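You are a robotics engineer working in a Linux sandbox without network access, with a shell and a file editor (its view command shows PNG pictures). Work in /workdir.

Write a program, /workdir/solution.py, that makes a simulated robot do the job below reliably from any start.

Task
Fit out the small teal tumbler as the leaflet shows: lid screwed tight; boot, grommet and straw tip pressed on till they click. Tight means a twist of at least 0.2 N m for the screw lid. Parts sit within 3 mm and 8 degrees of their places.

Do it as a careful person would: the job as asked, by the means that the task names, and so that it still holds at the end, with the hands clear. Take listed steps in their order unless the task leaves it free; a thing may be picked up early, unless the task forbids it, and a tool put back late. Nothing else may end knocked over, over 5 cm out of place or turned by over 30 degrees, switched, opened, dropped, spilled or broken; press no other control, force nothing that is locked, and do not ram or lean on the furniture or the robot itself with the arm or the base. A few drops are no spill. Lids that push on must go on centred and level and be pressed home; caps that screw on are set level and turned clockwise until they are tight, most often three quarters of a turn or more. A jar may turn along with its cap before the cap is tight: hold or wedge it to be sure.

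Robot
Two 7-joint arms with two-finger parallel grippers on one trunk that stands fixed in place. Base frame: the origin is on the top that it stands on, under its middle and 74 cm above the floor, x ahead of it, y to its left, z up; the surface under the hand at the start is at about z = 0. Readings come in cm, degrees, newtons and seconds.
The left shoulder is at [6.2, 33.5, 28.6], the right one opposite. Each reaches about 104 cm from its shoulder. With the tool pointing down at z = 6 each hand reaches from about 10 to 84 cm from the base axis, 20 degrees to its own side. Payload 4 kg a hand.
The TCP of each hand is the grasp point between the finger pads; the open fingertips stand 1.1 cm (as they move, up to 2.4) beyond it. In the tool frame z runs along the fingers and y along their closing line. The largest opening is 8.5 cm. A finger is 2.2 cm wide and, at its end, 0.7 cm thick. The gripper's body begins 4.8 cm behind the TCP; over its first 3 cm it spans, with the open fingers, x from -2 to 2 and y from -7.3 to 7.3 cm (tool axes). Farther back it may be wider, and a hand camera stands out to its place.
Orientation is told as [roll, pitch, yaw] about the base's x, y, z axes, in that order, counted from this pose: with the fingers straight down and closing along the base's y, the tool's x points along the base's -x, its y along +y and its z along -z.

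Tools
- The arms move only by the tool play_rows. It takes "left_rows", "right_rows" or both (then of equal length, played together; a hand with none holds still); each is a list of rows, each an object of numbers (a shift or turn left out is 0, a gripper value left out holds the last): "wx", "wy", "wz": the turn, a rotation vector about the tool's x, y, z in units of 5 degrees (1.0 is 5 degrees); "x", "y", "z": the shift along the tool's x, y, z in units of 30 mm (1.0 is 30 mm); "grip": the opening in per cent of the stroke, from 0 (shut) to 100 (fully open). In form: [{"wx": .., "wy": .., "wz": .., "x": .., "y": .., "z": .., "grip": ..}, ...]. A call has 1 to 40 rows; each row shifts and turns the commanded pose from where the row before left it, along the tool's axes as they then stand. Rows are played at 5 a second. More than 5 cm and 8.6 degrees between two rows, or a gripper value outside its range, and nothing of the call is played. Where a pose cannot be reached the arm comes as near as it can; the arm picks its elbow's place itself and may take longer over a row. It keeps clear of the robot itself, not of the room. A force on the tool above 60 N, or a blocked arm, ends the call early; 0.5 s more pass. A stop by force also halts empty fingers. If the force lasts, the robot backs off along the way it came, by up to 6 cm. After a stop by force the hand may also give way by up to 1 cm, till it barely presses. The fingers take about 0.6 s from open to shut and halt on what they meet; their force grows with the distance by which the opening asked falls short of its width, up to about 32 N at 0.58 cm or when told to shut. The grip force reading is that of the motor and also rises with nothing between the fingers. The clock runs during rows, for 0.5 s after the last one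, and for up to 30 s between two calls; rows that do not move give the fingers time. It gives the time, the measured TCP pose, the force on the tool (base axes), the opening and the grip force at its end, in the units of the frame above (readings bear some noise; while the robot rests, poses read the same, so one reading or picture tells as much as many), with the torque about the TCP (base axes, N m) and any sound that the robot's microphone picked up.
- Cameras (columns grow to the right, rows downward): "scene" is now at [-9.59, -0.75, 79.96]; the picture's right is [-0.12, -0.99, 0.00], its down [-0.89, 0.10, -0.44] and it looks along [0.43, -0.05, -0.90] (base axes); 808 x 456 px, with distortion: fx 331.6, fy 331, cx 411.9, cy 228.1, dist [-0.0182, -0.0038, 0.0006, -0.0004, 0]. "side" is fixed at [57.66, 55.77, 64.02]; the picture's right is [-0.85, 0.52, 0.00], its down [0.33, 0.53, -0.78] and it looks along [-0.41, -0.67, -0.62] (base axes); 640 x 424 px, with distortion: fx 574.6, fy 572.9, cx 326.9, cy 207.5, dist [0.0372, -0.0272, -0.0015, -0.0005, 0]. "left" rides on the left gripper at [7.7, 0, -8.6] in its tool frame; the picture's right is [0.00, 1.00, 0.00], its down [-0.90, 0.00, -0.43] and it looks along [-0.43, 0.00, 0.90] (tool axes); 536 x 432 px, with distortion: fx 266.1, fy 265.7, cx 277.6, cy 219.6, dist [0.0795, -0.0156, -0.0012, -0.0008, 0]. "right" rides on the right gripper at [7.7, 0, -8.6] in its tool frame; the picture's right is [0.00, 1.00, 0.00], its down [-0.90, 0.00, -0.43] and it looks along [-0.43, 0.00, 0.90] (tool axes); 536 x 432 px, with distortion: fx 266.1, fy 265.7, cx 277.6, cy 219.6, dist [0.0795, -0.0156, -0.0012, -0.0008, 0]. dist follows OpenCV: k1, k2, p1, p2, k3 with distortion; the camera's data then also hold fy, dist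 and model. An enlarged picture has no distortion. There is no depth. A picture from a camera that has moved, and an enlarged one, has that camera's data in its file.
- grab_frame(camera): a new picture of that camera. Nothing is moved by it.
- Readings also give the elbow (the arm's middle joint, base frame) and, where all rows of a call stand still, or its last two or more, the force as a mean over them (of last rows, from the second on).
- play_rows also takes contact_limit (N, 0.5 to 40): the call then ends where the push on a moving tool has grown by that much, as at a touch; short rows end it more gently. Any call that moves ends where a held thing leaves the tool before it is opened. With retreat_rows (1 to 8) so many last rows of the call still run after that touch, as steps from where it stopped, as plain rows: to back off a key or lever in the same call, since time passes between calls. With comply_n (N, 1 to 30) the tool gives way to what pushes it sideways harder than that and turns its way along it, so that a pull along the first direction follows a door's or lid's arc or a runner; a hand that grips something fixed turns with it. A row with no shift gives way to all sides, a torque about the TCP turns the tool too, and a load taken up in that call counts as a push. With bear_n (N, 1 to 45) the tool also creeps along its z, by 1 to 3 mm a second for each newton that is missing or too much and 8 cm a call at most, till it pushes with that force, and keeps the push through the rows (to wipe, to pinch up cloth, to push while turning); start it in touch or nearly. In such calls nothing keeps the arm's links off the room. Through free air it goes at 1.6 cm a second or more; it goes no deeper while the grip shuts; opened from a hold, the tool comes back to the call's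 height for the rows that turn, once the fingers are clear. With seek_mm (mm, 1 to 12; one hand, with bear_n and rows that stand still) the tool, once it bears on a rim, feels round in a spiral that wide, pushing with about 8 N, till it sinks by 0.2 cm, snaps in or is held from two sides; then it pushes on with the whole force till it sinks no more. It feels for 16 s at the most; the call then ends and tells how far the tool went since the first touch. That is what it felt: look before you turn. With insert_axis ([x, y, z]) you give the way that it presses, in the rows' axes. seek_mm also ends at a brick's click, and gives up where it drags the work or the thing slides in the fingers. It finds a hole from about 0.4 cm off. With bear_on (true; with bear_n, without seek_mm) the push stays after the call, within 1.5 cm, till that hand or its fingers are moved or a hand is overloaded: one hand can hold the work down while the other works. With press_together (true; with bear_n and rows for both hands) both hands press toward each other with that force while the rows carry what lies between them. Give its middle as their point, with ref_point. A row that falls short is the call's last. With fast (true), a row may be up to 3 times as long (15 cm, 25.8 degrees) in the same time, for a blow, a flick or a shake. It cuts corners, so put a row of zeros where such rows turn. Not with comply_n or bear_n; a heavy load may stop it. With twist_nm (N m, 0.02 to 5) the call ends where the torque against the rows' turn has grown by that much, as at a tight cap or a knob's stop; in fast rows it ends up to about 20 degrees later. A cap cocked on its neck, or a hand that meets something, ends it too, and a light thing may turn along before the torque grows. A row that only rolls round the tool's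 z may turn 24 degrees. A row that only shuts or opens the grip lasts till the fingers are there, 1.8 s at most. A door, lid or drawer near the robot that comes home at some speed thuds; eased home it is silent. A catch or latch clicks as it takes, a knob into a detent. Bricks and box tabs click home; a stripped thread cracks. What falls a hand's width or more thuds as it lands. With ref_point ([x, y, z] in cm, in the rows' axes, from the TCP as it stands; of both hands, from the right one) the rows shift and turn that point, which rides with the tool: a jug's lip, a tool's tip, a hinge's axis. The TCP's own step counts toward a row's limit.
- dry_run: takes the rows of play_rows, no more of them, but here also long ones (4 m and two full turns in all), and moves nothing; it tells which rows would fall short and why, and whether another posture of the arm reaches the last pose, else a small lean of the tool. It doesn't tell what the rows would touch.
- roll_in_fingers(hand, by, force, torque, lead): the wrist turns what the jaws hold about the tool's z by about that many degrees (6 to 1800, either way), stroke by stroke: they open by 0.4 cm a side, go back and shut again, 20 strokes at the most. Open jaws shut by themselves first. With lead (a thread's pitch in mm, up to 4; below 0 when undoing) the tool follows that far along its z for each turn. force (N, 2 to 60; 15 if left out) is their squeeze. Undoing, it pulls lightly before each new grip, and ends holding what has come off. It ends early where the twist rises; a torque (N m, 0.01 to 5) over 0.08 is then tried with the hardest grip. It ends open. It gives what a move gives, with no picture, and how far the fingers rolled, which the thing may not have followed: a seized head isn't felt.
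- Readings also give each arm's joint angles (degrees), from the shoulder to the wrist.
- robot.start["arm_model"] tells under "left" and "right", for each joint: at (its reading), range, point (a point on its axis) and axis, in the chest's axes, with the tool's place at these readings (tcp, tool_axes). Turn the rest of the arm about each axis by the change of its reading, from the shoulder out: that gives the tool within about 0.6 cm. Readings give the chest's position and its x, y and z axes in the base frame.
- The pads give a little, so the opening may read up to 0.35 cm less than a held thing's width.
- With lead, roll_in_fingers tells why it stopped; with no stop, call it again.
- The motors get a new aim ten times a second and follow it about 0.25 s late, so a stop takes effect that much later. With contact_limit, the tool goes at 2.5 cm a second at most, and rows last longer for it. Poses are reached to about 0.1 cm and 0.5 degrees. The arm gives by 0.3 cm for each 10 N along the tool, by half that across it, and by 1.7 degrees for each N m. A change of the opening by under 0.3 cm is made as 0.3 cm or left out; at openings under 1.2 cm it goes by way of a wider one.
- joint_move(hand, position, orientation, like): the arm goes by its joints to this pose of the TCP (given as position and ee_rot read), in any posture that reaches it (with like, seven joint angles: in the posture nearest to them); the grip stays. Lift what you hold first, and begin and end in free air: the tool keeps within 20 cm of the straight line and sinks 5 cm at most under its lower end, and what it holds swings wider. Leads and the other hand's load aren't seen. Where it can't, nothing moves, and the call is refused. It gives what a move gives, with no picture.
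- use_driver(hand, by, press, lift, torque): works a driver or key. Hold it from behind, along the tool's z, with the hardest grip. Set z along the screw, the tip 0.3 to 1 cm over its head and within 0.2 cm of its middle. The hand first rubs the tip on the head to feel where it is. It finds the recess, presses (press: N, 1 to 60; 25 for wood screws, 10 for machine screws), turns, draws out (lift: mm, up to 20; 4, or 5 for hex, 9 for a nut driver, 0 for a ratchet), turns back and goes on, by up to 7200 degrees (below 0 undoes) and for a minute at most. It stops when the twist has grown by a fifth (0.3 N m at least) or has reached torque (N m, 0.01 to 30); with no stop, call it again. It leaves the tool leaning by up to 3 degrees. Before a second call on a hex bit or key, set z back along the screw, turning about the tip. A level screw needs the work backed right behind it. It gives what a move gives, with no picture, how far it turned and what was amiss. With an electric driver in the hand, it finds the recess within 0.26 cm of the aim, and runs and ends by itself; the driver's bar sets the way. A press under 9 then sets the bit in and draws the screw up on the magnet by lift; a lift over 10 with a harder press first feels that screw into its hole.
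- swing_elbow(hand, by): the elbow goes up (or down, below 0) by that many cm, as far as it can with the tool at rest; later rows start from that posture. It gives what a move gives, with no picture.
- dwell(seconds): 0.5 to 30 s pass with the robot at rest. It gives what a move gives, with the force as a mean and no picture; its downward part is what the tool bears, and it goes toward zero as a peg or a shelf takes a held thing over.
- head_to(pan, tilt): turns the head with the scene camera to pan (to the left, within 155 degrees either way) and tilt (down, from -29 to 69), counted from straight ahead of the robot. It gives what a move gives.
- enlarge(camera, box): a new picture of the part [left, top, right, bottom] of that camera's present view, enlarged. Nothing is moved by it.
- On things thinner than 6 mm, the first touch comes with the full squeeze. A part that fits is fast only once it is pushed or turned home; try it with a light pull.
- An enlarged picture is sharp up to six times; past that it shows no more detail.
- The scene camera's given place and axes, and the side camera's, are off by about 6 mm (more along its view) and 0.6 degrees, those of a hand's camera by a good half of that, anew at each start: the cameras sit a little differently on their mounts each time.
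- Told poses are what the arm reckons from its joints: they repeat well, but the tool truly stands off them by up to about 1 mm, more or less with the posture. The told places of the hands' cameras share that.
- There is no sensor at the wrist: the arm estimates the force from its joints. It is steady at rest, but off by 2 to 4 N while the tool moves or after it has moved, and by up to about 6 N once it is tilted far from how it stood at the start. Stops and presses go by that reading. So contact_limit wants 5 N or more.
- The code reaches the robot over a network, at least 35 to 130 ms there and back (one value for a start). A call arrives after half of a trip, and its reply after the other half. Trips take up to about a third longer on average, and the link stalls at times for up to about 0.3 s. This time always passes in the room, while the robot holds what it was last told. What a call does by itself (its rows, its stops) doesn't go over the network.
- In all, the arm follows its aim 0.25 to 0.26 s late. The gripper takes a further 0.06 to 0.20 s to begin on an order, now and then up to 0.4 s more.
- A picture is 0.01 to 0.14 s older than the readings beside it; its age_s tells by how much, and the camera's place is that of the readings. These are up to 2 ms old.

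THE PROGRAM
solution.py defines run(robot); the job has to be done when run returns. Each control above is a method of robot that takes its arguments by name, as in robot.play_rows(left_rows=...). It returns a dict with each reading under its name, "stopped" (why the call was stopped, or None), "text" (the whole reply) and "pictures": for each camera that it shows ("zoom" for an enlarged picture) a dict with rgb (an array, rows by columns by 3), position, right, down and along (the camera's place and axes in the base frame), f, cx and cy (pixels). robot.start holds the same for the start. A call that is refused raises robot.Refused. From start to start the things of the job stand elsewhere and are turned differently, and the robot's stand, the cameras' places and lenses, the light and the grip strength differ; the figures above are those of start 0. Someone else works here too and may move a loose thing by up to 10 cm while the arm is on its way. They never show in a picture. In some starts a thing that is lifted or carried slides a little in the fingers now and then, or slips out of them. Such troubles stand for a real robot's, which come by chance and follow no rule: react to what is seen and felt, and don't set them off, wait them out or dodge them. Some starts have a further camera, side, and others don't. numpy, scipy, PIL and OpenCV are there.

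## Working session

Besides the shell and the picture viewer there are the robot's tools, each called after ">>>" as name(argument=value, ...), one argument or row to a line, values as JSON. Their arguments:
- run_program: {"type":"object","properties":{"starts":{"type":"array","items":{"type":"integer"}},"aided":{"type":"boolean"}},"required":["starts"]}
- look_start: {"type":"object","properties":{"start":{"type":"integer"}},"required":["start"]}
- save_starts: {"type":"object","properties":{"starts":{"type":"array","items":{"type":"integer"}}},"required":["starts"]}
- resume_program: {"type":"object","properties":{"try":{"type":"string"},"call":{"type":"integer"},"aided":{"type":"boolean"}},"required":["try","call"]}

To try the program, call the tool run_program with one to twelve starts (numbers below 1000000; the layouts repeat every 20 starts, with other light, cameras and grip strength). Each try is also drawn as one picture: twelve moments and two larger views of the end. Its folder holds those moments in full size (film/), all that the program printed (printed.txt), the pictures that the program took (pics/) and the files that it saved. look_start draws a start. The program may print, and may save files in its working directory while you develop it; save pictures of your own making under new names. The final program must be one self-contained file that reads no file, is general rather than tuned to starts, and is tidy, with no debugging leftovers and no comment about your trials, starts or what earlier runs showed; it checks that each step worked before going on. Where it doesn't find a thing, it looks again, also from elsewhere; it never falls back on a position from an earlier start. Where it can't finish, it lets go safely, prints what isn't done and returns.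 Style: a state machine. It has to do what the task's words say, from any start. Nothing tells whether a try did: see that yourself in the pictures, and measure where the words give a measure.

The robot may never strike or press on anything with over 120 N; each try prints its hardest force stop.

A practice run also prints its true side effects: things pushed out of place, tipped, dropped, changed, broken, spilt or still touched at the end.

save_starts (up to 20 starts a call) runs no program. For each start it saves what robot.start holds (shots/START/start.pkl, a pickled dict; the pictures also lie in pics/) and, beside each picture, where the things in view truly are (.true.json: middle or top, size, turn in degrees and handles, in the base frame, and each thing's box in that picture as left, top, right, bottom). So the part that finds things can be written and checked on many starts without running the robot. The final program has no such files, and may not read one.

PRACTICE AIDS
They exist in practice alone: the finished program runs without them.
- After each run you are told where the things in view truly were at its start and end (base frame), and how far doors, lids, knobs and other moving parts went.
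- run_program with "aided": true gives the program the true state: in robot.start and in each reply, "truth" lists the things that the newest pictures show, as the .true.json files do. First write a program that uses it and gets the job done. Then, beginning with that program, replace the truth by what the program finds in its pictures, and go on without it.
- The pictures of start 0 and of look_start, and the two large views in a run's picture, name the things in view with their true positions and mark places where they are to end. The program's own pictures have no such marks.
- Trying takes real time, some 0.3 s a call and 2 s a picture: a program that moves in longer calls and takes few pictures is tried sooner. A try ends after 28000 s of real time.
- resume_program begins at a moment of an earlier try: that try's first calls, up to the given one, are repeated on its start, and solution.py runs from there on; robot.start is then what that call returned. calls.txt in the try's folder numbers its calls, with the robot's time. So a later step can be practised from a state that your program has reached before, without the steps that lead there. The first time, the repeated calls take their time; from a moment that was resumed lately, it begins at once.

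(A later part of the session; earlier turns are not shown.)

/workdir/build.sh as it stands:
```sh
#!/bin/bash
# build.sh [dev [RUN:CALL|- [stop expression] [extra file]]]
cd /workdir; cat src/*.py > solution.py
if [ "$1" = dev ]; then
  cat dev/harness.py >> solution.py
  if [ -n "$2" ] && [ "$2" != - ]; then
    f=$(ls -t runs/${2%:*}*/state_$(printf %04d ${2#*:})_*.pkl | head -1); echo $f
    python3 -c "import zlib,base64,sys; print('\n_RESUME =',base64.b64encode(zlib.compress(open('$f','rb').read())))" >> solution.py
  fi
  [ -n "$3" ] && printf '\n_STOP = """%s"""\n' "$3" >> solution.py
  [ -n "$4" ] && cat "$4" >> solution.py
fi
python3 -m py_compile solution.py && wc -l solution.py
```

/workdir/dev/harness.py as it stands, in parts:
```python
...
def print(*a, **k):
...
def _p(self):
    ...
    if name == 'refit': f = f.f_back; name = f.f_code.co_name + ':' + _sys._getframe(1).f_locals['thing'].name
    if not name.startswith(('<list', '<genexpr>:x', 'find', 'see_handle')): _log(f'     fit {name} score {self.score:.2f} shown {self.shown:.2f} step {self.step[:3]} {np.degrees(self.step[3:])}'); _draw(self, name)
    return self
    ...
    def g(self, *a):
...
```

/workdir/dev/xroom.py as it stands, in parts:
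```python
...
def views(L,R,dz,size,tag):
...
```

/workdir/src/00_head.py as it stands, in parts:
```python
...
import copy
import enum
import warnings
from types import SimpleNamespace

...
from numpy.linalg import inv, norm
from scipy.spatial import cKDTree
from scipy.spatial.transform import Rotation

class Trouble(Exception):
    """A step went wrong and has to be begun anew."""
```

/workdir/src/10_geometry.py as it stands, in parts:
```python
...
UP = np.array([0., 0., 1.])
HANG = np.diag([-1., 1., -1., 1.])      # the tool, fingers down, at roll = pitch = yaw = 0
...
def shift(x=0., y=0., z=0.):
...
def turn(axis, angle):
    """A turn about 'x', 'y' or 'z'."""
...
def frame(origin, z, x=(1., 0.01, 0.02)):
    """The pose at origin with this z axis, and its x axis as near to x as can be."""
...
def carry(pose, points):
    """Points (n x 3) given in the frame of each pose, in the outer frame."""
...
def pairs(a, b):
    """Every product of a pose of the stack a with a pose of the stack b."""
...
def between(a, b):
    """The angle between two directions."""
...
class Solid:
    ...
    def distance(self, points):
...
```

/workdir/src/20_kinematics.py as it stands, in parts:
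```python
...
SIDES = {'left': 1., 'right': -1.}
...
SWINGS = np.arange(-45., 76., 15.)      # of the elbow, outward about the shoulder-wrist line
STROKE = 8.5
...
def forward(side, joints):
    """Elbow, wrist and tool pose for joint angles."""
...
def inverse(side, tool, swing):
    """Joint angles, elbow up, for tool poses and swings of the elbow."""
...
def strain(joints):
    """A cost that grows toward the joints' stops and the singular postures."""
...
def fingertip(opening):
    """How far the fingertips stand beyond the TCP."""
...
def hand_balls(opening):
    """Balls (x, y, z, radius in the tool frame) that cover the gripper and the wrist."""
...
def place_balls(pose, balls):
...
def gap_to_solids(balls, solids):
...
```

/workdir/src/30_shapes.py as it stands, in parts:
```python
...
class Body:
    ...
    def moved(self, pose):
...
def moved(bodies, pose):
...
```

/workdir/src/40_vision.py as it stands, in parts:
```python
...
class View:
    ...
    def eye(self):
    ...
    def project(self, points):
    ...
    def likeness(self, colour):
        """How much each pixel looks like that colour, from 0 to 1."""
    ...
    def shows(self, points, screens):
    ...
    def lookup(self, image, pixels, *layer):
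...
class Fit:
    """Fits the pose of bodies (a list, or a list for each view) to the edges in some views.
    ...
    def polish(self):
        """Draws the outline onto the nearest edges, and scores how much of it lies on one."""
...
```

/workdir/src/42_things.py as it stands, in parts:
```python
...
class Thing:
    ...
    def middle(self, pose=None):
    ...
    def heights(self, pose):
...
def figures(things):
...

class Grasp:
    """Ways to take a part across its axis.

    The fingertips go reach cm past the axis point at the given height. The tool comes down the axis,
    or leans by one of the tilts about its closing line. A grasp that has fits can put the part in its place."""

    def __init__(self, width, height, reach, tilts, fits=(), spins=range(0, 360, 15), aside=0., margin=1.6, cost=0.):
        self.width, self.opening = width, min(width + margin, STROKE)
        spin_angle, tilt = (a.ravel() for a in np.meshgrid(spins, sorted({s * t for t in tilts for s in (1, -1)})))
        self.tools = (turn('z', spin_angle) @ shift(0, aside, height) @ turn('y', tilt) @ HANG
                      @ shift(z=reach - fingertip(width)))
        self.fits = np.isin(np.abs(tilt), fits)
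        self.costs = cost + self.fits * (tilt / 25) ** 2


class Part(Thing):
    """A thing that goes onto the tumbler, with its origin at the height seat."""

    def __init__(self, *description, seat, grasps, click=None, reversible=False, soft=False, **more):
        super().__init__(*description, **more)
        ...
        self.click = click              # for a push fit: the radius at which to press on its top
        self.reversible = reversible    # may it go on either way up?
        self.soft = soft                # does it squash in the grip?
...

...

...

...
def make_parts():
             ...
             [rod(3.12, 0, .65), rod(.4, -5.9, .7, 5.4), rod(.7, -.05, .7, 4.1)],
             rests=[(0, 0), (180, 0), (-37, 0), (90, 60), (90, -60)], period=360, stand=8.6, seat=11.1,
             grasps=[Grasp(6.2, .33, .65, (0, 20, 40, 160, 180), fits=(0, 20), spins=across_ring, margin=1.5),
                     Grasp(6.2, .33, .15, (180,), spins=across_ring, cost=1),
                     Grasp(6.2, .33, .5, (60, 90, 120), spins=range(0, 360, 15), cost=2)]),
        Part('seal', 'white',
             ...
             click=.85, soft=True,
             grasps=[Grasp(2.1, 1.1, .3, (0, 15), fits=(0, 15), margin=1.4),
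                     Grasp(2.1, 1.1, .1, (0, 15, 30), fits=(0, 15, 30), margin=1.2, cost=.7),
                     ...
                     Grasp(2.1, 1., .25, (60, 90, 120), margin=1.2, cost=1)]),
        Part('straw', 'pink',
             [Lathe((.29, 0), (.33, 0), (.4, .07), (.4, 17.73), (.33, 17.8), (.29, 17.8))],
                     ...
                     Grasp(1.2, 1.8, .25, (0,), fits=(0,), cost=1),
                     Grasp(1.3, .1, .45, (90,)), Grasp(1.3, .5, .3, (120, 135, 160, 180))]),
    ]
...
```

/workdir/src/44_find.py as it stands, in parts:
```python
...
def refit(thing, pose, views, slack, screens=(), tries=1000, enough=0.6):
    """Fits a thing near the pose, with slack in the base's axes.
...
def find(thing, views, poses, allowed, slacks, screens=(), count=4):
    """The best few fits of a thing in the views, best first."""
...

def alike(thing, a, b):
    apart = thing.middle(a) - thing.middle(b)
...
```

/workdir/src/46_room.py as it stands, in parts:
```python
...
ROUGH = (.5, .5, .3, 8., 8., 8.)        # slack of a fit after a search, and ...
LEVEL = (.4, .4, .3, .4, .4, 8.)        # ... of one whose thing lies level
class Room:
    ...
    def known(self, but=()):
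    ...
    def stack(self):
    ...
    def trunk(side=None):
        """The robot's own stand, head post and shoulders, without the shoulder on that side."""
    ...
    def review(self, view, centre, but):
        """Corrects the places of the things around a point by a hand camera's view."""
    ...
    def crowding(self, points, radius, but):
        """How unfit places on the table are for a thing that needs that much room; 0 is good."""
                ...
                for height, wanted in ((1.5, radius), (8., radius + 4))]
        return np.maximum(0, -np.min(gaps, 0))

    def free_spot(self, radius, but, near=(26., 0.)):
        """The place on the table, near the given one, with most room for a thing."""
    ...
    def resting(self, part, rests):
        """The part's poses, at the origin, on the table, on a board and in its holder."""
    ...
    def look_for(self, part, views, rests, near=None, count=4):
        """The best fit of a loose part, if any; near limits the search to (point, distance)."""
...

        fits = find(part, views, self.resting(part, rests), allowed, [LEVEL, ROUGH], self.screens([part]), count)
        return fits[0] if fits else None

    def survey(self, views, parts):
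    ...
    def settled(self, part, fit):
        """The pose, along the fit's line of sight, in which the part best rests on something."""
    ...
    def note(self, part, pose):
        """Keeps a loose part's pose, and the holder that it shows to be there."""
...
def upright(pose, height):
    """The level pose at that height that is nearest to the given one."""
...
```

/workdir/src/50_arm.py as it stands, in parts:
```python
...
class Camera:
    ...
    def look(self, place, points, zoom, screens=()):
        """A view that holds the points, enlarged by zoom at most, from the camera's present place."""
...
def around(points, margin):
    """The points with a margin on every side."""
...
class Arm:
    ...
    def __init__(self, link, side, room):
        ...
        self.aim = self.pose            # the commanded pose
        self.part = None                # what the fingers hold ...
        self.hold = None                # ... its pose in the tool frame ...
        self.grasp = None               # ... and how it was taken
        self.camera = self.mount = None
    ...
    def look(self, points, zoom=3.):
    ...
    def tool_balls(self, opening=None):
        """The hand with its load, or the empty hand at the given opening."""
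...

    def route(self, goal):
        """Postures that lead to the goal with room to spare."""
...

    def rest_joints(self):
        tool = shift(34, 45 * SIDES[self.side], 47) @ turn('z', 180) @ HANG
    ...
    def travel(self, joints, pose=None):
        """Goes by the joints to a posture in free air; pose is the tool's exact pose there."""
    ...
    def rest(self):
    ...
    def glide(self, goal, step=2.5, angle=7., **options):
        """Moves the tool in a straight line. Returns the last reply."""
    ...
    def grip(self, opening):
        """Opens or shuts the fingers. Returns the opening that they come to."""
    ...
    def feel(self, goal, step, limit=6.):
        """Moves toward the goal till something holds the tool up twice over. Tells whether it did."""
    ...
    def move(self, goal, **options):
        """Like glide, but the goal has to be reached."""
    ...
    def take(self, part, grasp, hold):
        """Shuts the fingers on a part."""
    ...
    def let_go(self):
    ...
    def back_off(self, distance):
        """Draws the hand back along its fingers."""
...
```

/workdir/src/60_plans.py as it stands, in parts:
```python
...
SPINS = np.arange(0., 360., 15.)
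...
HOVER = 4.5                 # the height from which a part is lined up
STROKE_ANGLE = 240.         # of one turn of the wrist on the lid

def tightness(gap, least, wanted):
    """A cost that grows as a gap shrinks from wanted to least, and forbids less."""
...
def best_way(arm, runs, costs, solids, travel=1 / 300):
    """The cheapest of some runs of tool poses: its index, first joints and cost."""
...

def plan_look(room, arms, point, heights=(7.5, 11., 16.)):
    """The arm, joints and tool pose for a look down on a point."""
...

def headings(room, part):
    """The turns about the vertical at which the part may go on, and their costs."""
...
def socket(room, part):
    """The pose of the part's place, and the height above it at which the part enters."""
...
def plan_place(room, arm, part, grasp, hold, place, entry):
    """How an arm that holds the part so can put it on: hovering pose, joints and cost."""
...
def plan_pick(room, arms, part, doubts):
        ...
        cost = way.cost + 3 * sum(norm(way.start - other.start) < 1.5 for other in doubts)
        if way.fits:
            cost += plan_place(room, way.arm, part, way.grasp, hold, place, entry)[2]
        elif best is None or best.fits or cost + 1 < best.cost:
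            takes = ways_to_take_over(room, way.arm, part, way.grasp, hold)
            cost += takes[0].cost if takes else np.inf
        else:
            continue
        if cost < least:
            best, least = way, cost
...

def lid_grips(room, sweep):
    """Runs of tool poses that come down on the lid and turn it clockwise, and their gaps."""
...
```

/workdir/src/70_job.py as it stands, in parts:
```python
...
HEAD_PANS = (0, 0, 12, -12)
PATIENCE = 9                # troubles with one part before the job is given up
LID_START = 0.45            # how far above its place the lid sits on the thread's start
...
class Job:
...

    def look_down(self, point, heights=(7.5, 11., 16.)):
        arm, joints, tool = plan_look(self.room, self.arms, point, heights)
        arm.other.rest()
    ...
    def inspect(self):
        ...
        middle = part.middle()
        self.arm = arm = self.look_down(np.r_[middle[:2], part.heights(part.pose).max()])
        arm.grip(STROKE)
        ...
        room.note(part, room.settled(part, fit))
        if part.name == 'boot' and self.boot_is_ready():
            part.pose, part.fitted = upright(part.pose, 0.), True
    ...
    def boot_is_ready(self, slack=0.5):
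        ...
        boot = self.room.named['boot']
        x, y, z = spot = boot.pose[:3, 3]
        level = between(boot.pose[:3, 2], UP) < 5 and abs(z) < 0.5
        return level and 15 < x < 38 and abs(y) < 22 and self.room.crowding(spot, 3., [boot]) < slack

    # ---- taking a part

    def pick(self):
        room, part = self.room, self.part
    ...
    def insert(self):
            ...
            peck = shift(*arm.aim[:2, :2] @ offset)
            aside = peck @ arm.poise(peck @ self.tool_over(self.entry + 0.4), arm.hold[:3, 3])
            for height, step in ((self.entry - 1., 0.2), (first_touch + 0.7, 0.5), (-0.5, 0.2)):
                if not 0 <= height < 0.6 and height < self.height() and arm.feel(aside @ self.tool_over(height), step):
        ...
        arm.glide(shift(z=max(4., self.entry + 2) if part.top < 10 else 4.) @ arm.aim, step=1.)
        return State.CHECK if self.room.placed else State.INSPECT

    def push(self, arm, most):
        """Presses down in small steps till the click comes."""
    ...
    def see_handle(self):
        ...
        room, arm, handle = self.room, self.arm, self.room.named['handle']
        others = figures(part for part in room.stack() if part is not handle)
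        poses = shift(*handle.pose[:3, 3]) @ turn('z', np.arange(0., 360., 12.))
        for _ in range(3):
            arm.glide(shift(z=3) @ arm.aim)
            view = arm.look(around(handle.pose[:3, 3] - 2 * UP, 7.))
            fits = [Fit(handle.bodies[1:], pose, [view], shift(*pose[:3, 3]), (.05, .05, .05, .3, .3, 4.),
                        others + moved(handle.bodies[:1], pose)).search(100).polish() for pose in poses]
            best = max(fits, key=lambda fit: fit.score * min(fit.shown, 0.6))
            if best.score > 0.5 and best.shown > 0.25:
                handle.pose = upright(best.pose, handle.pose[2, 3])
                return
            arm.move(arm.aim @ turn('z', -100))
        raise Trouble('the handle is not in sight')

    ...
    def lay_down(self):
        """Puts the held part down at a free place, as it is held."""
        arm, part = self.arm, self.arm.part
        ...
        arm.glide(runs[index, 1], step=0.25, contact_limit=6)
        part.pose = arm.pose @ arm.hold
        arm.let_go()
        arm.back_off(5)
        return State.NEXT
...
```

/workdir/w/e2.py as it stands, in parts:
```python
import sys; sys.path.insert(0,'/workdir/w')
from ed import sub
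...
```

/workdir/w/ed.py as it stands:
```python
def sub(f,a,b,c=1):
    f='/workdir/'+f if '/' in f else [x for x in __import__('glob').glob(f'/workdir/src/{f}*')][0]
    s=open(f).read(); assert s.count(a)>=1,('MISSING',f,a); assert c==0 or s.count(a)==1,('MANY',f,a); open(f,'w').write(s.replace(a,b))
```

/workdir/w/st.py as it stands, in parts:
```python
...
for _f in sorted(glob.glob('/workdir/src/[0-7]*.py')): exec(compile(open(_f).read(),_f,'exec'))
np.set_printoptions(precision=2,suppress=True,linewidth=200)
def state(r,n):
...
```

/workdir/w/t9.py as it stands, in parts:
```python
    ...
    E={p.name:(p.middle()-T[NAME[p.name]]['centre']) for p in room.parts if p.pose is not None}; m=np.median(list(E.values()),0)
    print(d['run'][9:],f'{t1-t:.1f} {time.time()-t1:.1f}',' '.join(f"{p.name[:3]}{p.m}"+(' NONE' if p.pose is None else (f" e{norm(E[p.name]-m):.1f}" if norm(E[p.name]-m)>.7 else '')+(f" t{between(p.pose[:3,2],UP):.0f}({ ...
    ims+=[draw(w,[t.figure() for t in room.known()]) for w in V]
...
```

```bash
cd /workdir; cat > w/e3.py <<'E'
import sys; sys.path.insert(0,'/workdir/w')
from ed import sub
def cut(f,a,b,new):
    import glob; f=glob.glob(f'/workdir/src/{f}*')[0]; s=open(f).read(); i=s.index(a); j=s.index(b,i) if b else len(s); open(f,'w').write(s[:i]+new+s[j:])
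open('/workdir/w/ed.py','a').write('''def cut(f,a,b,new):
    import glob; f=glob.glob(f'/workdir/src/{f}*')[0]; s=open(f).read(); i=s.index(a); j=s.index(b,i) if b else len(s); open(f,'w').write(s[:i]+new+s[j:])
''')
# grasps
cut('42','class Grasp:','class Part(Thing):','''class Grasp:
    """Ways to take a part across its axis.

    The fingertips go reach cm past the axis point at the given height, or past a point that lies ahead
    of it along the pads, or aside from it along the closing line. The tool comes down the axis, or leans
    by one of the tilts about its closing line. With the tilts among fits, it can put the part in its place."""

    def __init__(self, width, height, reach, tilts, fits=(), spins=range(0, 360, 15), ahead=0., aside=0.,
                 margin=1.6, cost=0.):
        self.width, self.opening, self.by_wall = width, min(width + margin, STROKE), aside > 0
        choices = spins, sorted({sign * tilt for tilt in tilts for sign in (1, -1)}), sorted({-ahead, 0., ahead})
        spin_angle, tilt, ahead = (values.ravel() for values in np.meshgrid(*choices))
        self.tools = (turn('z', spin_angle) @ shift(0, aside, height) @ turn('y', tilt) @ HANG
                      @ shift(ahead, 0, reach - fingertip(width)))
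        self.fits = np.isin(np.abs(tilt), fits)
        self.costs = cost + self.fits * (tilt / 25) ** 2 + 3 * np.abs(ahead)


''')
cut('42',"             grasps=[Grasp(2.1, 1.1, .3, (0, 15)","        Part('straw'","""             grasps=[Grasp(2.1, 1.1, .3, (0, 15), fits=(0, 15), ahead=.45, margin=1.4),
                     Grasp(2.1, 1.1, .1, (0, 15, 30), fits=(0, 15, 30), ahead=.45, margin=1.2, cost=.7),
                     Grasp(1.25, .3, .25, (150, 165, 180), ahead=.4, margin=1.4),
                     Grasp(2.1, 1.05, .35, range(45, 181, 15), ahead=.55, margin=1.2, cost=1)]),
""")
sub('42',"rests=[(0, 0), (180, 0), (-37, 0)","rests=[(180, 0), (-37, 0)")
sub('42',"period=360, stand=8.6, seat=11.1,","period=360, stand=8.6, seat=11.1, slant=8.,")
sub('42',"click=None, reversible=False, soft=False, **more):","click=None, slant=0., reversible=False, soft=False, **more):")
sub('42',"        self.reversible = reversible ","        self.slant = slant              # at which it is hooked over the neck\n        self.reversible = reversible ")
sub('42',"Grasp(1.3, .1, .45, (90,)), Grasp(1.3, .5, .3, (120, 135, 160, 180))]),","Grasp(1.3, .1, .45, (90,)), Grasp(1.3, .5, .3, (120, 135, 160, 180)),\n                     Grasp(1.25, 1.2, .3, range(45, 136, 15), ahead=.6, margin=1.2, cost=2)]),")
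# bow
sub('44',"def alike(",'''def aim_bow(handle, pose, view, screens):
    """The handle's pose, turned about its ring to where the view shows its bow; None if it shows none."""
    bow, screens = handle.bodies[1:], screens + moved(handle.bodies[:1], pose)
    skin, purple = np.concatenate([body.skin(0.3) for body in bow]), view.likeness('purple')

    def tint(turned):
        points = carry(turned, skin)
        points = points[view.shows(points, screens + moved(bow, turned))]
        return view.lookup(purple, view.project(points)).sum() / (len(points) + 15)

    poses = sorted(pose @ turn('z', np.arange(0., 360., 6.)), key=tint)[-14:]
    fits = [Fit(bow, turned, [view], pose, (.03, .03, .03, .5, .5, 3.), screens).search(200).polish()
            for turned in poses]
    best = max(fits, key=lambda fit: fit.score * tint(fit.pose) * min(fit.shown, 0.5))
    return best.pose if best.score * tint(best.pose) > 0.2 and best.shown > 0.2 else None


def alike(''')
sub('46',"""        fits = find(part, views, self.resting(part, rests), allowed, [LEVEL, ROUGH], self.screens([part]), count)
        return fits[0] if fits else None
""","""        screens = self.screens([part])
        fits = find(part, views, self.resting(part, rests), allowed, [LEVEL, ROUGH], screens, count)
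        if fits and part.name == 'handle':
            pose = aim_bow(part, fits[0].pose, fits[0].views[0], screens)
            if pose is not None:
                return refit(part, pose, fits[0].views, (.1, .1, .1, 1., 1., 1.), screens)
        return fits[0] if fits else None
""")
cut('70',"        others = figures(part for part in room.stack()","        raise Trouble('the handle is not in sight')","""        for _ in range(3):
            arm.glide(shift(z=3) @ arm.aim)
            view = arm.look(around(handle.pose[:3, 3] - 2 * UP, 7.))
            pose = aim_bow(handle, handle.pose, view, room.screens([handle]))
            if pose is not None:
                handle.pose = upright(pose, handle.pose[2, 3])
                return
            arm.move(arm.aim @ turn('z', -100))
""")
# look
cut('60','def plan_look(','def headings(','''def plan_look(room, arms, point, heights, part=None):
    """The arm, joints and tool pose for a look down on a point, with the part in plain view."""
    solids = room.solids()
    leans = np.concatenate([np.eye(4)[None], turn('z', SPINS[::3]) @ turn('y', 25)])
    tools = shift(*point) @ pairs(pairs(leans, shift(z=heights)), turn('z', SPINS[::2])) @ HANG
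    costs = tightness(gap_to_solids(place_balls(tools, hand_balls(STROKE)), solids + room.trunk()), 1.5, 4.)
    costs += between(tools[:, :3, 2], -UP) / 15 + norm(tools[:, :3, 3] - point, axis=1) / 4
    if part:
        marks = carry(part.pose, part.hull[::len(part.hull) // 25])
        sights = (tools @ arms[0].mount)[:, None, :3, 3] - marks
        rays = marks + np.geomspace(0.04, 0.9, 12)[:, None, None, None] * sights
        costs += 12 * np.any([solid.distance(rays) < 0 for solid in room.solids([part])], (0, 1)).mean(1)
    ways = [(arm, *best_way(arm, tools[:, None], costs, solids)) for arm in arms]
    arm, index, joints, cost = min(ways, key=lambda way: way[3])
    if not np.isfinite(cost):
        raise Trouble('no hand can look there')
    return arm, joints, tools[index]


''')
sub('70',"""    def look_down(self, point, heights=(7.5, 11., 16.)):
        arm, joints, tool = plan_look(self.room, self.arms, point, heights)""","""    def look_down(self, point, heights, part=None):
        arm, joints, tool = plan_look(self.room, self.arms, point, heights, part)""")
cut('70',"        self.arm = arm = self.look_down(np.r_[middle[:2]","        if part.name == 'boot' and","""        self.arm = arm = self.look_down(np.r_[middle[:2], part.heights(part.pose).max()], (7.5, 11., 16.), part)
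        arm.grip(STROKE)
        wide = arm.look(around(middle, part.radius + 7))
        room.review(wide, middle, [part])
        for reach in (2. + part.radius / 2, 13.):
            fit = room.look_for(part, [wide], part.rests, (middle, reach), count=8)
            if fit and fit.merit > 0.3 and part.radius < 2.5:
                spot = part.middle(fit.pose)
                fit = room.look_for(part, [arm.look(around(spot, 3.), 6.)], part.rests, (spot, 2.), count=10)
            if fit and fit.merit > 0.42:
                break
        else:
            room.mistakes.append((part, middle))
            part.pose = None
            raise Trouble('it is not where it was seen')
        room.note(part, room.settled(part, fit))
""")
# pick plan
cut('60',"        if way.fits:\n            cost += plan_place","        if cost < least:","""        if way.fits:
            cost += min(plan_place(room, way.arm, part, way.grasp, hold, place, entry)[2], REGRIP_COST + 6)
        elif best is None or best.fits or cost + 1 < best.cost:
            takes = ways_to_take_over(room, way.arm, part, way.grasp, hold)
            cost += min([take.cost for take in takes] + [REGRIP_COST])
        else:
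            continue
""")
sub('60',"STROKE_ANGLE = 240. ","REGRIP_COST = 12.           # of putting a part down to take it anew\nSTROKE_ANGLE = 240. ")
sub('60','def lid_grips(','''def plan_lay(room, arm):
    """How the held part can be put down at a free place, as upright as it will rest: joints and tool poses."""
    part, solids = arm.part, room.solids()
    tools = pairs(turn('z', SPINS), turn('y', np.arange(-60., 61., 6.))) @ HANG
    held = carry(tools @ arm.hold, part.hull[::len(part.hull) // 300 + 1])
    hands = place_balls(tools, hand_balls(arm.grasp.opening))
    bottom = held[..., 2].min(1)
    lowest = np.minimum(bottom, np.min(hands[..., 2] - hands[..., 3], 1) - 0.15)
    tilt = between((tools @ arm.hold)[:, :3, 2], UP)
    unrest = np.min([np.abs(tilt - abs(rest)) for rest, _ in part.rests], 0)
    costs = 6 * (bottom - lowest) + unrest / 5 + tilt / 20 + between(tools[:, :3, 2], -UP) / 40
    spot = room.free_spot(min(part.radius, 6.) + 5, [], (30., 10. * SIDES[arm.side]))
    tools = shift(*(spot - np.column_stack([held[..., :2].mean(1), lowest])).T) @ tools
    runs = shift(z=[4., -0.2]) @ tools[:, None]
    gap = gap_to_solids(place_balls(shift(z=2.) @ tools, arm.tool_balls()), solids + room.trunk())
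    index, joints, _ = best_way(arm, runs, costs + tightness(gap, 0.5, 2.), solids)
    if index is None:
        raise Trouble('there is no place to put it down')
    return joints, runs[index]


def lid_grips(''')
cut('70','''        """Puts the held part down at a free place, as it is held."""''','''        part.pose = arm.pose @ arm.hold
        arm.let_go()
        arm.back_off(5)''','''        """Puts the held part down at a free place."""
        arm, part = self.arm, self.arm.part
        self.troubles += 1
        arm.other.rest()
        joints, (above, down) = plan_lay(self.room, arm)
        arm.travel(joints, above)
        arm.feel(down, 0.25)
''')
# insert
sub('70',"""            for height, step in ((self.entry - 1., 0.2)""","""            if part.slant:
                self.hook_over(aside)
            for height, step in ((self.entry - 1., 0.2)""")
sub('70',"peck @ self.tool_over(self.entry + 0.4), arm.hold[:3, 3])","peck @ self.tool_over(self.entry + 0.4 + part.slant / 20), arm.hold[:3, 3])")
sub('70',"    def push(self, arm, most):",'''    def hook_over(self, aside):
        """Brings a ring down over the neck with one side low, so that it cannot catch on the rim."""
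        for height, ahead in ((0.8, 0.25), (0.05, 0.25), (0., -0.12), (-0.55, -0.12)):
            tool = aside @ self.tool_over(self.entry + height)
            ring = frame((tool @ self.arm.hold)[:3, 3], UP, tool[:3, 0])
            if self.arm.feel(ring @ shift(ahead) @ turn('y', self.part.slant) @ inv(ring) @ tool, 0.25):
                return

    def push(self, arm, most):''')
sub('50',"""        self.part = None
        self.grip(self.grasp.opening)
""","""        if self.grasp.by_wall:          # a pad wedges in a ring unless it slides along the wall
            self.grip(self.opening + 0.5)
            self.glide(shift(z=-0.55) @ self.aim, step=0.2, contact_limit=12)
        self.part = None
        self.grip(self.grasp.opening)
""")
# route
cut('50','    def route(self, goal):','    def rest_joints','''    def waypoints(self, start, goal):
        """Postures that may lie on the way: above both ends, between them, at rest, and some by chance."""
        def raised(joints, by):
            choice = inverse(self.side, shift(z=by) @ forward(self.side, joints)[2], SWINGS)
            return choice[np.argmin(np.abs(choice - joints).sum(1) + strain(choice))]

        ends = [raised(joints, by) for joints in (start, goal) for by in (3, 7, 12, 18, 25)]
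        middles = [raised(start + (goal - start) * t, by) for t in (0.3, 0.5, 0.7) for by in (5, 12, 20)]
        chances = [middles[4] + self.chance.normal(0, spread, 7) for spread in range(10, 70)]
        postures = np.array(ends + middles + [self.rest_joints()] + chances)
        return postures[np.isfinite(strain(postures))]

    def route(self, goal):
        """Postures that lead to the goal by the shortest way with room to spare."""
        solids = self.room.solids()
        nodes = np.concatenate([[self.joints, goal], self.waypoints(self.joints, goal)])
        gaps = self.gaps(nodes, solids)
        tips = forward(self.side, nodes)[2][:, :3, 3]
        lengths = 10 + norm(tips[:, None] - tips, axis=-1) + np.abs(nodes[:, None] - nodes).max(-1) / 4

        @functools.cache
        def spare(a, b):
            """The largest margin, growing from the gaps at both ends, that a straight way keeps."""
            way = np.linspace(nodes[a], nodes[b], int(np.abs(nodes[b] - nodes[a]).max() / 2.5) + 2)
            from_ends = norm(forward(self.side, way)[2][:, None, :3, 3] - tips[:2], axis=-1)
            gap = self.gaps(way, solids)
            return np.maximum(gap, 20 * np.max((gap[:, None] - gaps[:2] + 0.3) / (from_ends + 1e-3), 1)).min()

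        for margin in (3., 2., 1.) if gaps[1] > -1 else ():
            usable = gaps >= np.minimum(margin, gaps[:2].min() - 0.3)
            graph = lengths * usable * usable[:, None]
            for _ in range(120):
                previous = dijkstra(graph, indices=1, return_predecessors=True)[1]
                if previous[0] < 0:
                    break
                stops = [0]
                while stops[-1] != 1:
                    stops.append(previous[stops[-1]])
                blocked = [leg for leg in zip(stops, stops[1:]) if spare(*sorted(leg)) < margin]
                if not blocked:
                    return list(nodes[stops[1:]])
                for a, b in blocked:
                    graph[a, b] = graph[b, a] = 0
        raise Trouble(f'the {self.side} arm finds no free way')

''')
sub('00',"import enum\n","import enum\nimport functools\n")
sub('00',"from scipy.spatial import cKDTree\n","from scipy.sparse.csgraph import dijkstra\nfrom scipy.spatial import cKDTree\n")
sub('dev/harness.py',"'see_handle'","'see_handle', 'aim_bow'")
E
python3 w/e3.py && ./build.sh dev && python3 --version && cat > w/t10.py <<'E'
from st import *
for r,n in (('022_start104',254),('022_start108',319),('022_start115',496),('022_start111',115)):
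    j=state(r,n); t=time.time(); W=ways_to_take(j.room,j.arms,j.part); t1=time.time(); w=plan_pick(j.room,j.arms,j.part,[])
    print(r,len(W),f'{t1-t:.1f} {time.time()-t1:.1f}', w and (w.arm.side,j.part.grasps.index(w.grasp),w.fits,round(w.cost,1),w.grip[:3,3],w.grip[:3,2],between(w.start[:3,2],-UP)))
    if w:
        t=time.time(); R=w.arm.route(w.joints); print('  route',forward(w.arm.side,np.array([w.arm.joints]+R))[2][:,:3,3].round().tolist(),f'{time.time()-t:.1f}')
j=state('022_start115',508); g=j.arm; t=time.time(); p=plan_meeting(j.room,g,5.); print(time.time()-t,p.cost,[ (a.side,p.poses[a][:3,3],p.poses[a][:3,2],p.joints[a].round()) for a in p.poses])
t=time.time(); R=g.route(p.joints[g]); print('  route',forward(g.side,np.array([g.joints]+R))[2][:,:3,3].round().tolist(),f'{time.time()-t:.1f}')
q,run=plan_lay(j.room,g); print(run[1][:3,2:].T, between((run[1]@g.hold)[:3,2],UP))
E
cd w; python3 t10.py
```

```text
2334 solution.py
Python 3.13.15
022_start104 2 0.4 0.4 ('left', 1, np.True_, np.float64(6.4), array([-0.  , -0.17,  3.45]), array([ 0.  ,  0.26, -0.97]), np.float64(14.999844489267305))Traceback (most recent call last):
  File "/workdir/w/t10.py", line 6, in <module>
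    t=time.time(); R=w.arm.route(w.joints); print('  route',forward(w.arm.side,np.array([w.arm.joints]+R))[2][:,:3,3].round().tolist(),f'{time.time()-t:.1f}')
                     ~~~~~~~~~~~^^^^^^^^^^
  File "/workdir/src/50_arm.py", line 208, in route
    raise Trouble(f'the {self.side} arm finds no free way')
st.Trouble: the left arm finds no free way
```

```bash
cd /workdir/w; cat >> st.py <<'E'
def put(arm,q):
    T=forward(arm.side,q)[2]; R=arm.link.readings; s=arm.side
    R[s+'_joint angles']=q; R[s+'_position']=T[:3,3]; R[s+'_ee_rot']=Rotation.from_matrix((T@HANG)[:3,:3]).as_euler('xyz',degrees=True); arm.aim=T
E
sed -i 's/        t=time.time(); R=w.arm.route/        put(w.arm.other,w.arm.other.rest_joints()); w.arm.link.readings[w.arm.side+"_opening"]=w.grasp.opening; t=time.time(); R=w.arm.route/' t10.py; sed -i 's/np.set_printoptions(precision=2,/np.set_printoptions(legacy="1.25",precision=2,/' st.py; python3 t10.py
```

```text
022_start104 2 0.5 0.4 ('left', 1, True, 6.4, array([-0.  , -0.17,  3.45]), array([ 0.  ,  0.26, -0.97]), 14.999844489267305)
  route [[34.0, 45.0, 47.0], [26.0, -21.0, 9.0], [26.0, -21.0, 6.0]] 0.1
022_start108 3 0.3 0.4 ('left', 3, False, 10.9, array([-1.46,  0.39,  2.56]), array([ 0.84, -0.22, -0.5 ]), 16.454167518391504)
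  route [[22.0, -9.0, 11.0], [21.0, -10.0, 6.0]] 0.0
022_start115 213 0.7 0.8 ('right', 2, False, 7.3, array([-0.28, -0.49, -1.81]), array([0.13, 0.22, 0.97]), 14.999693078189319)
  route [[34.0, -45.0, 47.0], [24.0, -7.0, 5.0]] 0.0
022_start111 0 0.1 0.0 None
2.658529043197632 7.806264773173167 [('right', array([30.72,  3.95, 32.05]), array([-0.05,  0.98, -0.19]), array([-12.,  27., -33., 136., -97.,  61., 104.])), ('left', array([31.98, 14.05, 31.28]), array([-0.17, -0.98,  0.05]), array([ -20.,   40.,   -0.,  129.,  -61.,   98., -156.]))]
  route [[23.0, -6.0, 7.0], [37.0, -10.0, 19.0], [31.0, 4.0, 32.0]] 0.2
[[-0.15 -0.57 -0.81]
 [37.43  0.66  3.09]] 129.2004160687548
```

```bash
cd /workdir; cat > w/e4.py <<'E'
import sys; sys.path.insert(0,'/workdir/w')
from ed import *
sub('42',"""                     Grasp(6.2, .33, .15, (180,), spins=across_ring, cost=1),
                     Grasp(6.2, .33, .5, (60, 90, 120), spins=range(0, 360, 15), cost=2)]),""","""                     Grasp(6.2, .33, .15, range(0, 181, 15), margin=1.3, cost=1),
                     Grasp(.7, .33, .15, (0, 20, 40, 140, 160, 180), aside=2.8, cost=4)]),""")
sub('46',"""        return np.maximum(0, -np.min(gaps, 0))
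""","""        gaps += [norm(points - part.middle(), axis=-1) - radius - 8 for part in self.known(but + self.fixtures)
                 if part.heights(part.pose).min() < 0.6]
        return np.maximum(0, -np.min(gaps, 0))
""")
E
python3 w/e4.py && ./build.sh dev && cd w && python3 t10.py | grep -A1 start111; cat > t11.py <<'E'
from st import *
import os
for d in sorted(glob.glob('/workdir/runs/02[12]*')):
    f=sorted(glob.glob(d+'/state_*_inspect.pkl'))[0]; j=state(os.path.basename(d),int(f[-16:-12])); b=j.room.named['boot']
    s=j.room.free_spot(4.5,[b]); print(d[-8:],b.pose[:3,3],j.room.crowding(b.pose[:3,3],3.,[b]).round(1),s,j.room.crowding(s,3.,[b]).round(1),j.room.crowding(s,4.5,[b]).round(1))
E
python3 t11.py
```

```text
2336 solution.py
022_start111 16 0.2 0.2 ('left', 2, False, 12.2, array([ 0.72,  2.7 , -1.95]), array([-0.,  0.,  1.]), 0.004481123440117397)
  route [[12.0, -1.0, 14.0], [14.0, -4.0, 11.0]] 0.0
1_start0 [21.72 -1.71 -0.33] 0.0 [26.  0.  0.] 0.0 0.0
1_start1 [25.81  4.72 -0.24] 0.0 [27.  2.  0.] 0.0 0.0
1_start2 [ 27.94 -14.07  -0.27] 0.0 [25. -3.  0.] 0.0 0.0
1_start3 [18.93 -5.02 -0.18] 0.0 [26.  0.  0.] 0.0 0.0
start101 [25.9   4.79 -0.  ] 0.0 [27.  2.  0.] 0.0 0.0
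start103 [19.09 -3.26 -0.  ] 0.0 [26.  0.  0.] 0.0 0.0
start104 [24.2  -9.61 -0.  ] 1.5 [27. -6.  0.] 0.0 0.0
start105 [23.3  -3.69 -0.  ] 0.0 [26.  0.  0.] 0.0 0.0
start108 [22.53  0.27 -0.  ] 0.0 [26.  0.  0.] 0.0 0.0
start111 [24.3  -6.76 -0.  ] 1.6 [31. -5.  0.] 0.0 0.0
start115 [22.27  1.81 -0.  ] 3.5 [32.  2.  0.] 0.0 0.0
start116 [25.49 -3.51 -0.  ] 0.0 [26.  0.  0.] 0.0 0.0
```

```bash
cd /workdir; cat > w/e5.py <<'E'
import sys; sys.path.insert(0,'/workdir/w')
from ed import *
cut('70',"        x, y, z = spot = boot.pose[:3, 3]","    # ---- taking a part","""        x, y, z = spot = boot.pose[:3, 3]
        if between(boot.pose[:3, 2], UP) > 5 or abs(z) > 0.5:
            return False
        here, best = self.room.crowding(np.array([spot, socket(self.room, boot)[0][:3, 3]]), 3., [boot])
        return 15 < x < 42 and abs(y) < 31 and here < best + slack

""")
sub('70',"        return State.CHECK if self.room.placed else State.INSPECT","        self.troubles += not self.room.placed\n        return State.CHECK if self.room.placed else State.INSPECT")
sub('70',"PATIENCE = 9 ","PATIENCE = 12")
E
python3 w/e5.py && ./build.sh dev
```

```text
2339 solution.py
```

>>> run_program(
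  starts=[104,105,108,111,115,116],
  aided=true,
)

```text
start 104: the program ran to its end; ended at 691 s after 434 calls; force stops 0; side effects: none; picture: runs/023_start104/film.png
truly, at the start (base frame, cm): silicone boot middle [24.0, -10.7, 1.3], turned -70.0 degrees; ring handle middle [23.5, 5.2, 5.9], turned -87.0 degrees; seal ring middle [23.5, 15.1, 2.9], turned -87.0 degrees; drinking straw middle [34.9, -33.9, 9.1], turned -85.0 degrees; daisy topper middle [23.6, -30.3, 3.2], turned -85.0 degrees; small teal tumbler middle [32.6, 11.7, 4.6], turned -78.0 degrees; screw lid middle [31.8, -19.8, 2.4], turned 68.0 degrees; straw grommet middle [25.7, -19.9, 0.8], turned -159.0 degrees; straw tip middle [24.0, -35.8, 3.9], turned -85.0 degrees; tumbler leaflet middle [53.2, -10.2, 13.3], turned -91.0 degrees; mica tub middle [61.5, -72.0, 3.5], turned -75.0 degrees; cup parts board middle [29.3, 9.1, 4.6], turned -87.0 degrees; lid parts board middle [29.5, -29.8, 1.7], turned -85.0 degrees
truly, at the end (base frame, cm): silicone boot middle [25.8, -7.4, 1.3], turned -142.0 degrees; ring handle middle [24.3, -7.8, 8.4], turned -166.0 degrees; seal ring middle [25.8, -7.4, 12.9], turned -117.0 degrees; drinking straw middle [25.8, -7.3, 10.1], turned -84.0 degrees; daisy topper middle [25.8, -7.4, 15.3], turned -106.0 degrees; small teal tumbler middle [25.8, -7.4, 6.8], turned -31.0 degrees; screw lid middle [25.8, -7.4, 12.8], turned -133.0 degrees; straw grommet middle [25.8, -7.4, 14.0], turned -172.0 degrees; straw tip middle [25.8, -7.4, 19.3], turned -40.0 degrees
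[434] The tumbler is fitted out.
cpu 71

start 105: the program ran to its end; ended at 695 s after 434 calls; force stops 0; side effects: none; picture: runs/023_start105/film.png
truly, at the start (base frame, cm): silicone boot middle [23.6, -3.1, 1.3], turned -78.0 degrees; ring handle middle [22.9, 13.4, 5.9], turned -89.0 degrees; seal ring middle [23.1, 23.3, 2.9], turned -89.0 degrees; drinking straw middle [32.5, -26.0, 9.1], turned -98.0 degrees; daisy topper middle [22.2, -20.0, 3.2], turned -98.0 degrees; small teal tumbler middle [32.0, 22.1, 4.6], turned -40.0 degrees; screw lid middle [34.2, -13.4, 2.8], turned 58.0 degrees; straw grommet middle [23.0, -14.5, 2.0], turned -98.0 degrees; straw tip middle [21.4, -25.4, 3.9], turned -98.0 degrees; tumbler leaflet middle [53.7, -3.3, 13.3], turned -85.0 degrees; mica tub middle [61.5, -62.0, 3.5], turned -74.0 degrees; lid parts board middle [28.2, -20.8, 1.7], turned -98.0 degrees; cup parts board middle [28.8, 17.2, 4.6], turned -89.0 degrees
truly, at the end (base frame, cm): silicone boot middle [23.5, -3.1, 1.3], turned -123.0 degrees; ring handle middle [22.0, -3.4, 8.4], turned -165.0 degrees; seal ring middle [23.5, -3.1, 12.9], turned -93.0 degrees; drinking straw middle [23.5, -3.1, 10.1], turned -105.0 degrees; daisy topper middle [23.4, -3.1, 15.3], turned -106.0 degrees; small teal tumbler middle [23.5, -3.1, 6.8], turned 179.0 degrees; screw lid middle [23.5, -3.1, 12.8], turned -77.0 degrees; straw grommet middle [23.5, -3.1, 14.0], turned -136.0 degrees; straw tip middle [23.3, -3.2, 19.4], turned -97.0 degrees
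[434] The tumbler is fitted out.
cpu 63

start 108: the program ran to its end; ended at 982 s after 632 calls; force stops 0; side effects: none; picture: runs/023_start108/film.png
truly, at the start (base frame, cm): silicone boot middle [22.8, 0.7, 1.3], turned -91.0 degrees; ring handle middle [22.0, 18.0, 5.9], turned -97.0 degrees; seal ring middle [23.7, 27.8, 2.9], turned -97.0 degrees; drinking straw middle [31.3, -25.0, 9.1], turned -95.0 degrees; daisy topper middle [20.7, -19.6, 3.2], turned -95.0 degrees; small teal tumbler middle [37.3, 25.8, 4.6], turned -107.0 degrees; screw lid middle [33.7, -20.4, 2.8], turned 173.0 degrees; straw grommet middle [22.6, -9.8, 1.0], turned -62.0 degrees; straw tip middle [20.2, -25.1, 3.9], turned -95.0 degrees; tumbler leaflet middle [53.1, -4.5, 13.3], turned -88.0 degrees; cup parts board middle [28.4, 20.9, 4.6], turned -97.0 degrees; lid parts board middle [26.7, -20.1, 1.7], turned -95.0 degrees; mica tub middle [61.5, -62.0, 3.5], turned -74.0 degrees
truly, at the end (base frame, cm): silicone boot middle [23.0, 1.0, 1.3], turned -135.0 degrees; ring handle middle [21.6, 0.6, 8.4], turned -163.0 degrees; seal ring middle [23.0, 1.0, 12.9], turned 178.0 degrees; drinking straw middle [22.9, 1.1, 10.1], turned -31.0 degrees; daisy topper middle [23.0, 1.0, 15.3], turned -163.0 degrees; small teal tumbler middle [23.0, 1.0, 6.8], turned 17.0 degrees; screw lid middle [23.0, 1.0, 12.9], turned 62.0 degrees; straw grommet middle [23.0, 1.0, 14.0], turned -90.0 degrees; straw tip middle [23.0, 1.0, 19.4], turned -137.0 degrees
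[455] daisy: no petal points along the handle
[457] daisy: no petal points along the handle
[482] daisy: no petal points along the handle
[484] daisy: no petal points along the handle
[632] The tumbler is fitted out.
cpu 77

start 111: the program ran to its end; ended at 754 s after 480 calls; force stops 0; side effects: none; picture: runs/023_start111/film.png
truly, at the start (base frame, cm): silicone boot middle [23.2, -6.4, 1.3], turned -63.0 degrees; ring handle middle [24.9, 8.0, 5.9], turned -79.0 degrees; seal ring middle [23.6, 17.8, 2.9], turned -79.0 degrees; drinking straw middle [30.2, -31.5, 9.1], turned -100.0 degrees; daisy topper middle [20.1, -25.3, 3.2], turned -100.0 degrees; small teal tumbler middle [36.8, 21.1, 4.6], turned -108.0 degrees; screw lid middle [33.9, -19.6, 2.8], turned -175.0 degrees; straw grommet middle [24.1, -15.6, 0.9], turned -32.0 degrees; straw tip middle [19.2, -30.7, 3.9], turned -100.0 degrees; tumbler leaflet middle [56.6, -5.5, 13.3], turned -91.0 degrees; mica tub middle [61.5, -67.0, 3.5], turned -74.0 degrees; cup parts board middle [30.2, 12.7, 4.6], turned -79.0 degrees; purple t-shirt middle [10.1, -74.0, 2.8], its own corners (two of the hem, then the upper outer ends) [[8.3, -80.3, 0.2], [17.0, -77.4, 0.2], [19.7, -74.4, 0.1], [1.9, -78.4, 0.1]], the middle of its top edge [12.2, -64.0, 0.2], 20% lying open; lid parts board middle [26.1, -26.3, 1.7], turned -100.0 degrees
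truly, at the end (base frame, cm): silicone boot middle [23.5, -6.0, 1.3], turned -108.0 degrees; ring handle middle [22.0, -6.4, 8.4], turned -166.0 degrees; seal ring middle [23.4, -6.0, 12.9], turned -113.0 degrees; drinking straw middle [23.4, -6.1, 10.1], turned -68.0 degrees; daisy topper middle [23.5, -6.0, 15.3], turned -106.0 degrees; small teal tumbler middle [23.5, -6.0, 6.8], turned -106.0 degrees; screw lid middle [23.5, -6.0, 12.8], turned 63.0 degrees; straw grommet middle [23.5, -6.0, 14.0], turned 104.0 degrees; straw tip middle [23.6, -5.9, 19.3], turned -70.0 degrees
[480] The tumbler is fitted out.
cpu 77

start 115: the program ran to its end; ended at 872 s after 545 calls; force stops 0; side effects: none; picture: runs/023_start115/film.png
truly, at the start (base frame, cm): silicone boot middle [23.5, 1.7, 1.3], turned -112.0 degrees; ring handle middle [26.7, 14.2, 5.9], turned -82.0 degrees; seal ring middle [25.8, 24.1, 2.9], turned -82.0 degrees; drinking straw middle [33.8, -23.5, 9.1], turned -94.0 degrees; daisy topper middle [23.2, -18.2, 3.2], turned -94.0 degrees; small teal tumbler middle [36.1, 19.7, 4.6], turned 91.0 degrees; screw lid middle [36.2, -11.9, 2.8], turned 176.0 degrees; straw grommet middle [22.9, -5.7, 0.8], turned 177.0 degrees; straw tip middle [22.8, -23.7, 3.9], turned -94.0 degrees; tumbler leaflet middle [56.0, -0.6, 13.3], turned -89.0 degrees; cup parts board middle [32.1, 18.7, 4.6], turned -82.0 degrees; lid parts board middle [29.2, -18.6, 1.7], turned -94.0 degrees; mica tub middle [61.5, -62.0, 3.5], turned -74.0 degrees
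truly, at the end (base frame, cm): silicone boot middle [31.9, 3.6, 1.3], turned -148.0 degrees; ring handle middle [30.5, 3.3, 8.4], turned -166.0 degrees; seal ring middle [32.0, 3.6, 12.9], turned -129.0 degrees; drinking straw middle [31.9, 3.8, 10.1], turned -96.0 degrees; daisy topper middle [31.9, 3.6, 15.3], turned -115.0 degrees; small teal tumbler middle [31.9, 3.6, 6.8], turned 73.0 degrees; screw lid middle [31.9, 3.6, 12.8], turned 71.0 degrees; straw grommet middle [31.9, 3.6, 14.0], turned -38.0 degrees; straw tip middle [31.9, 3.4, 19.3], turned -34.0 degrees
[68] tumbler: joint_move was refused: it found no way there; nothing moved
[294] grommet: it has moved
[544] The tumbler is fitted out.
cpu 96

start 116: the program ran to its end; ended at 633 s after 407 calls; force stops 0; side effects: none; picture: runs/023_start116/film.png
truly, at the start (base frame, cm): silicone boot middle [25.0, -3.6, 1.3], turned -81.0 degrees; ring handle middle [22.5, 20.0, 5.9], turned -117.0 degrees; seal ring middle [27.4, 28.6, 2.9], turned -117.0 degrees; drinking straw middle [33.2, -23.3, 9.1], turned -89.0 degrees; daisy topper middle [22.2, -19.0, 3.2], turned -89.0 degrees; small teal tumbler middle [33.3, 14.3, 4.6], turned -22.0 degrees; screw lid middle [34.2, -11.9, 2.8], turned 17.0 degrees; straw grommet middle [22.1, -13.5, 2.0], turned -89.0 degrees; straw tip middle [22.3, -24.5, 3.9], turned -89.0 degrees; tumbler leaflet middle [56.4, -4.3, 13.3], turned -92.0 degrees; lid parts board middle [28.2, -18.9, 1.7], turned -89.0 degrees; mica tub middle [61.5, -62.0, 3.5], turned -74.0 degrees; cup parts board middle [29.5, 20.6, 4.6], turned -117.0 degrees
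truly, at the end (base frame, cm): silicone boot middle [24.6, -3.9, 1.3], turned -126.0 degrees; ring handle middle [23.2, -4.3, 8.4], turned -165.0 degrees; seal ring middle [24.7, -3.9, 12.9], turned -99.0 degrees; drinking straw middle [24.7, -3.9, 10.1], turned -89.0 degrees; daisy topper middle [24.6, -4.0, 15.3], turned -106.0 degrees; small teal tumbler middle [24.6, -3.9, 6.8], turned 15.0 degrees; screw lid middle [24.6, -3.9, 12.8], turned -117.0 degrees; straw grommet middle [24.6, -3.9, 14.0], turned -119.0 degrees; straw tip middle [24.7, -3.9, 19.3], turned -74.0 degrees
[407] The tumbler is fitted out.
cpu 62
```

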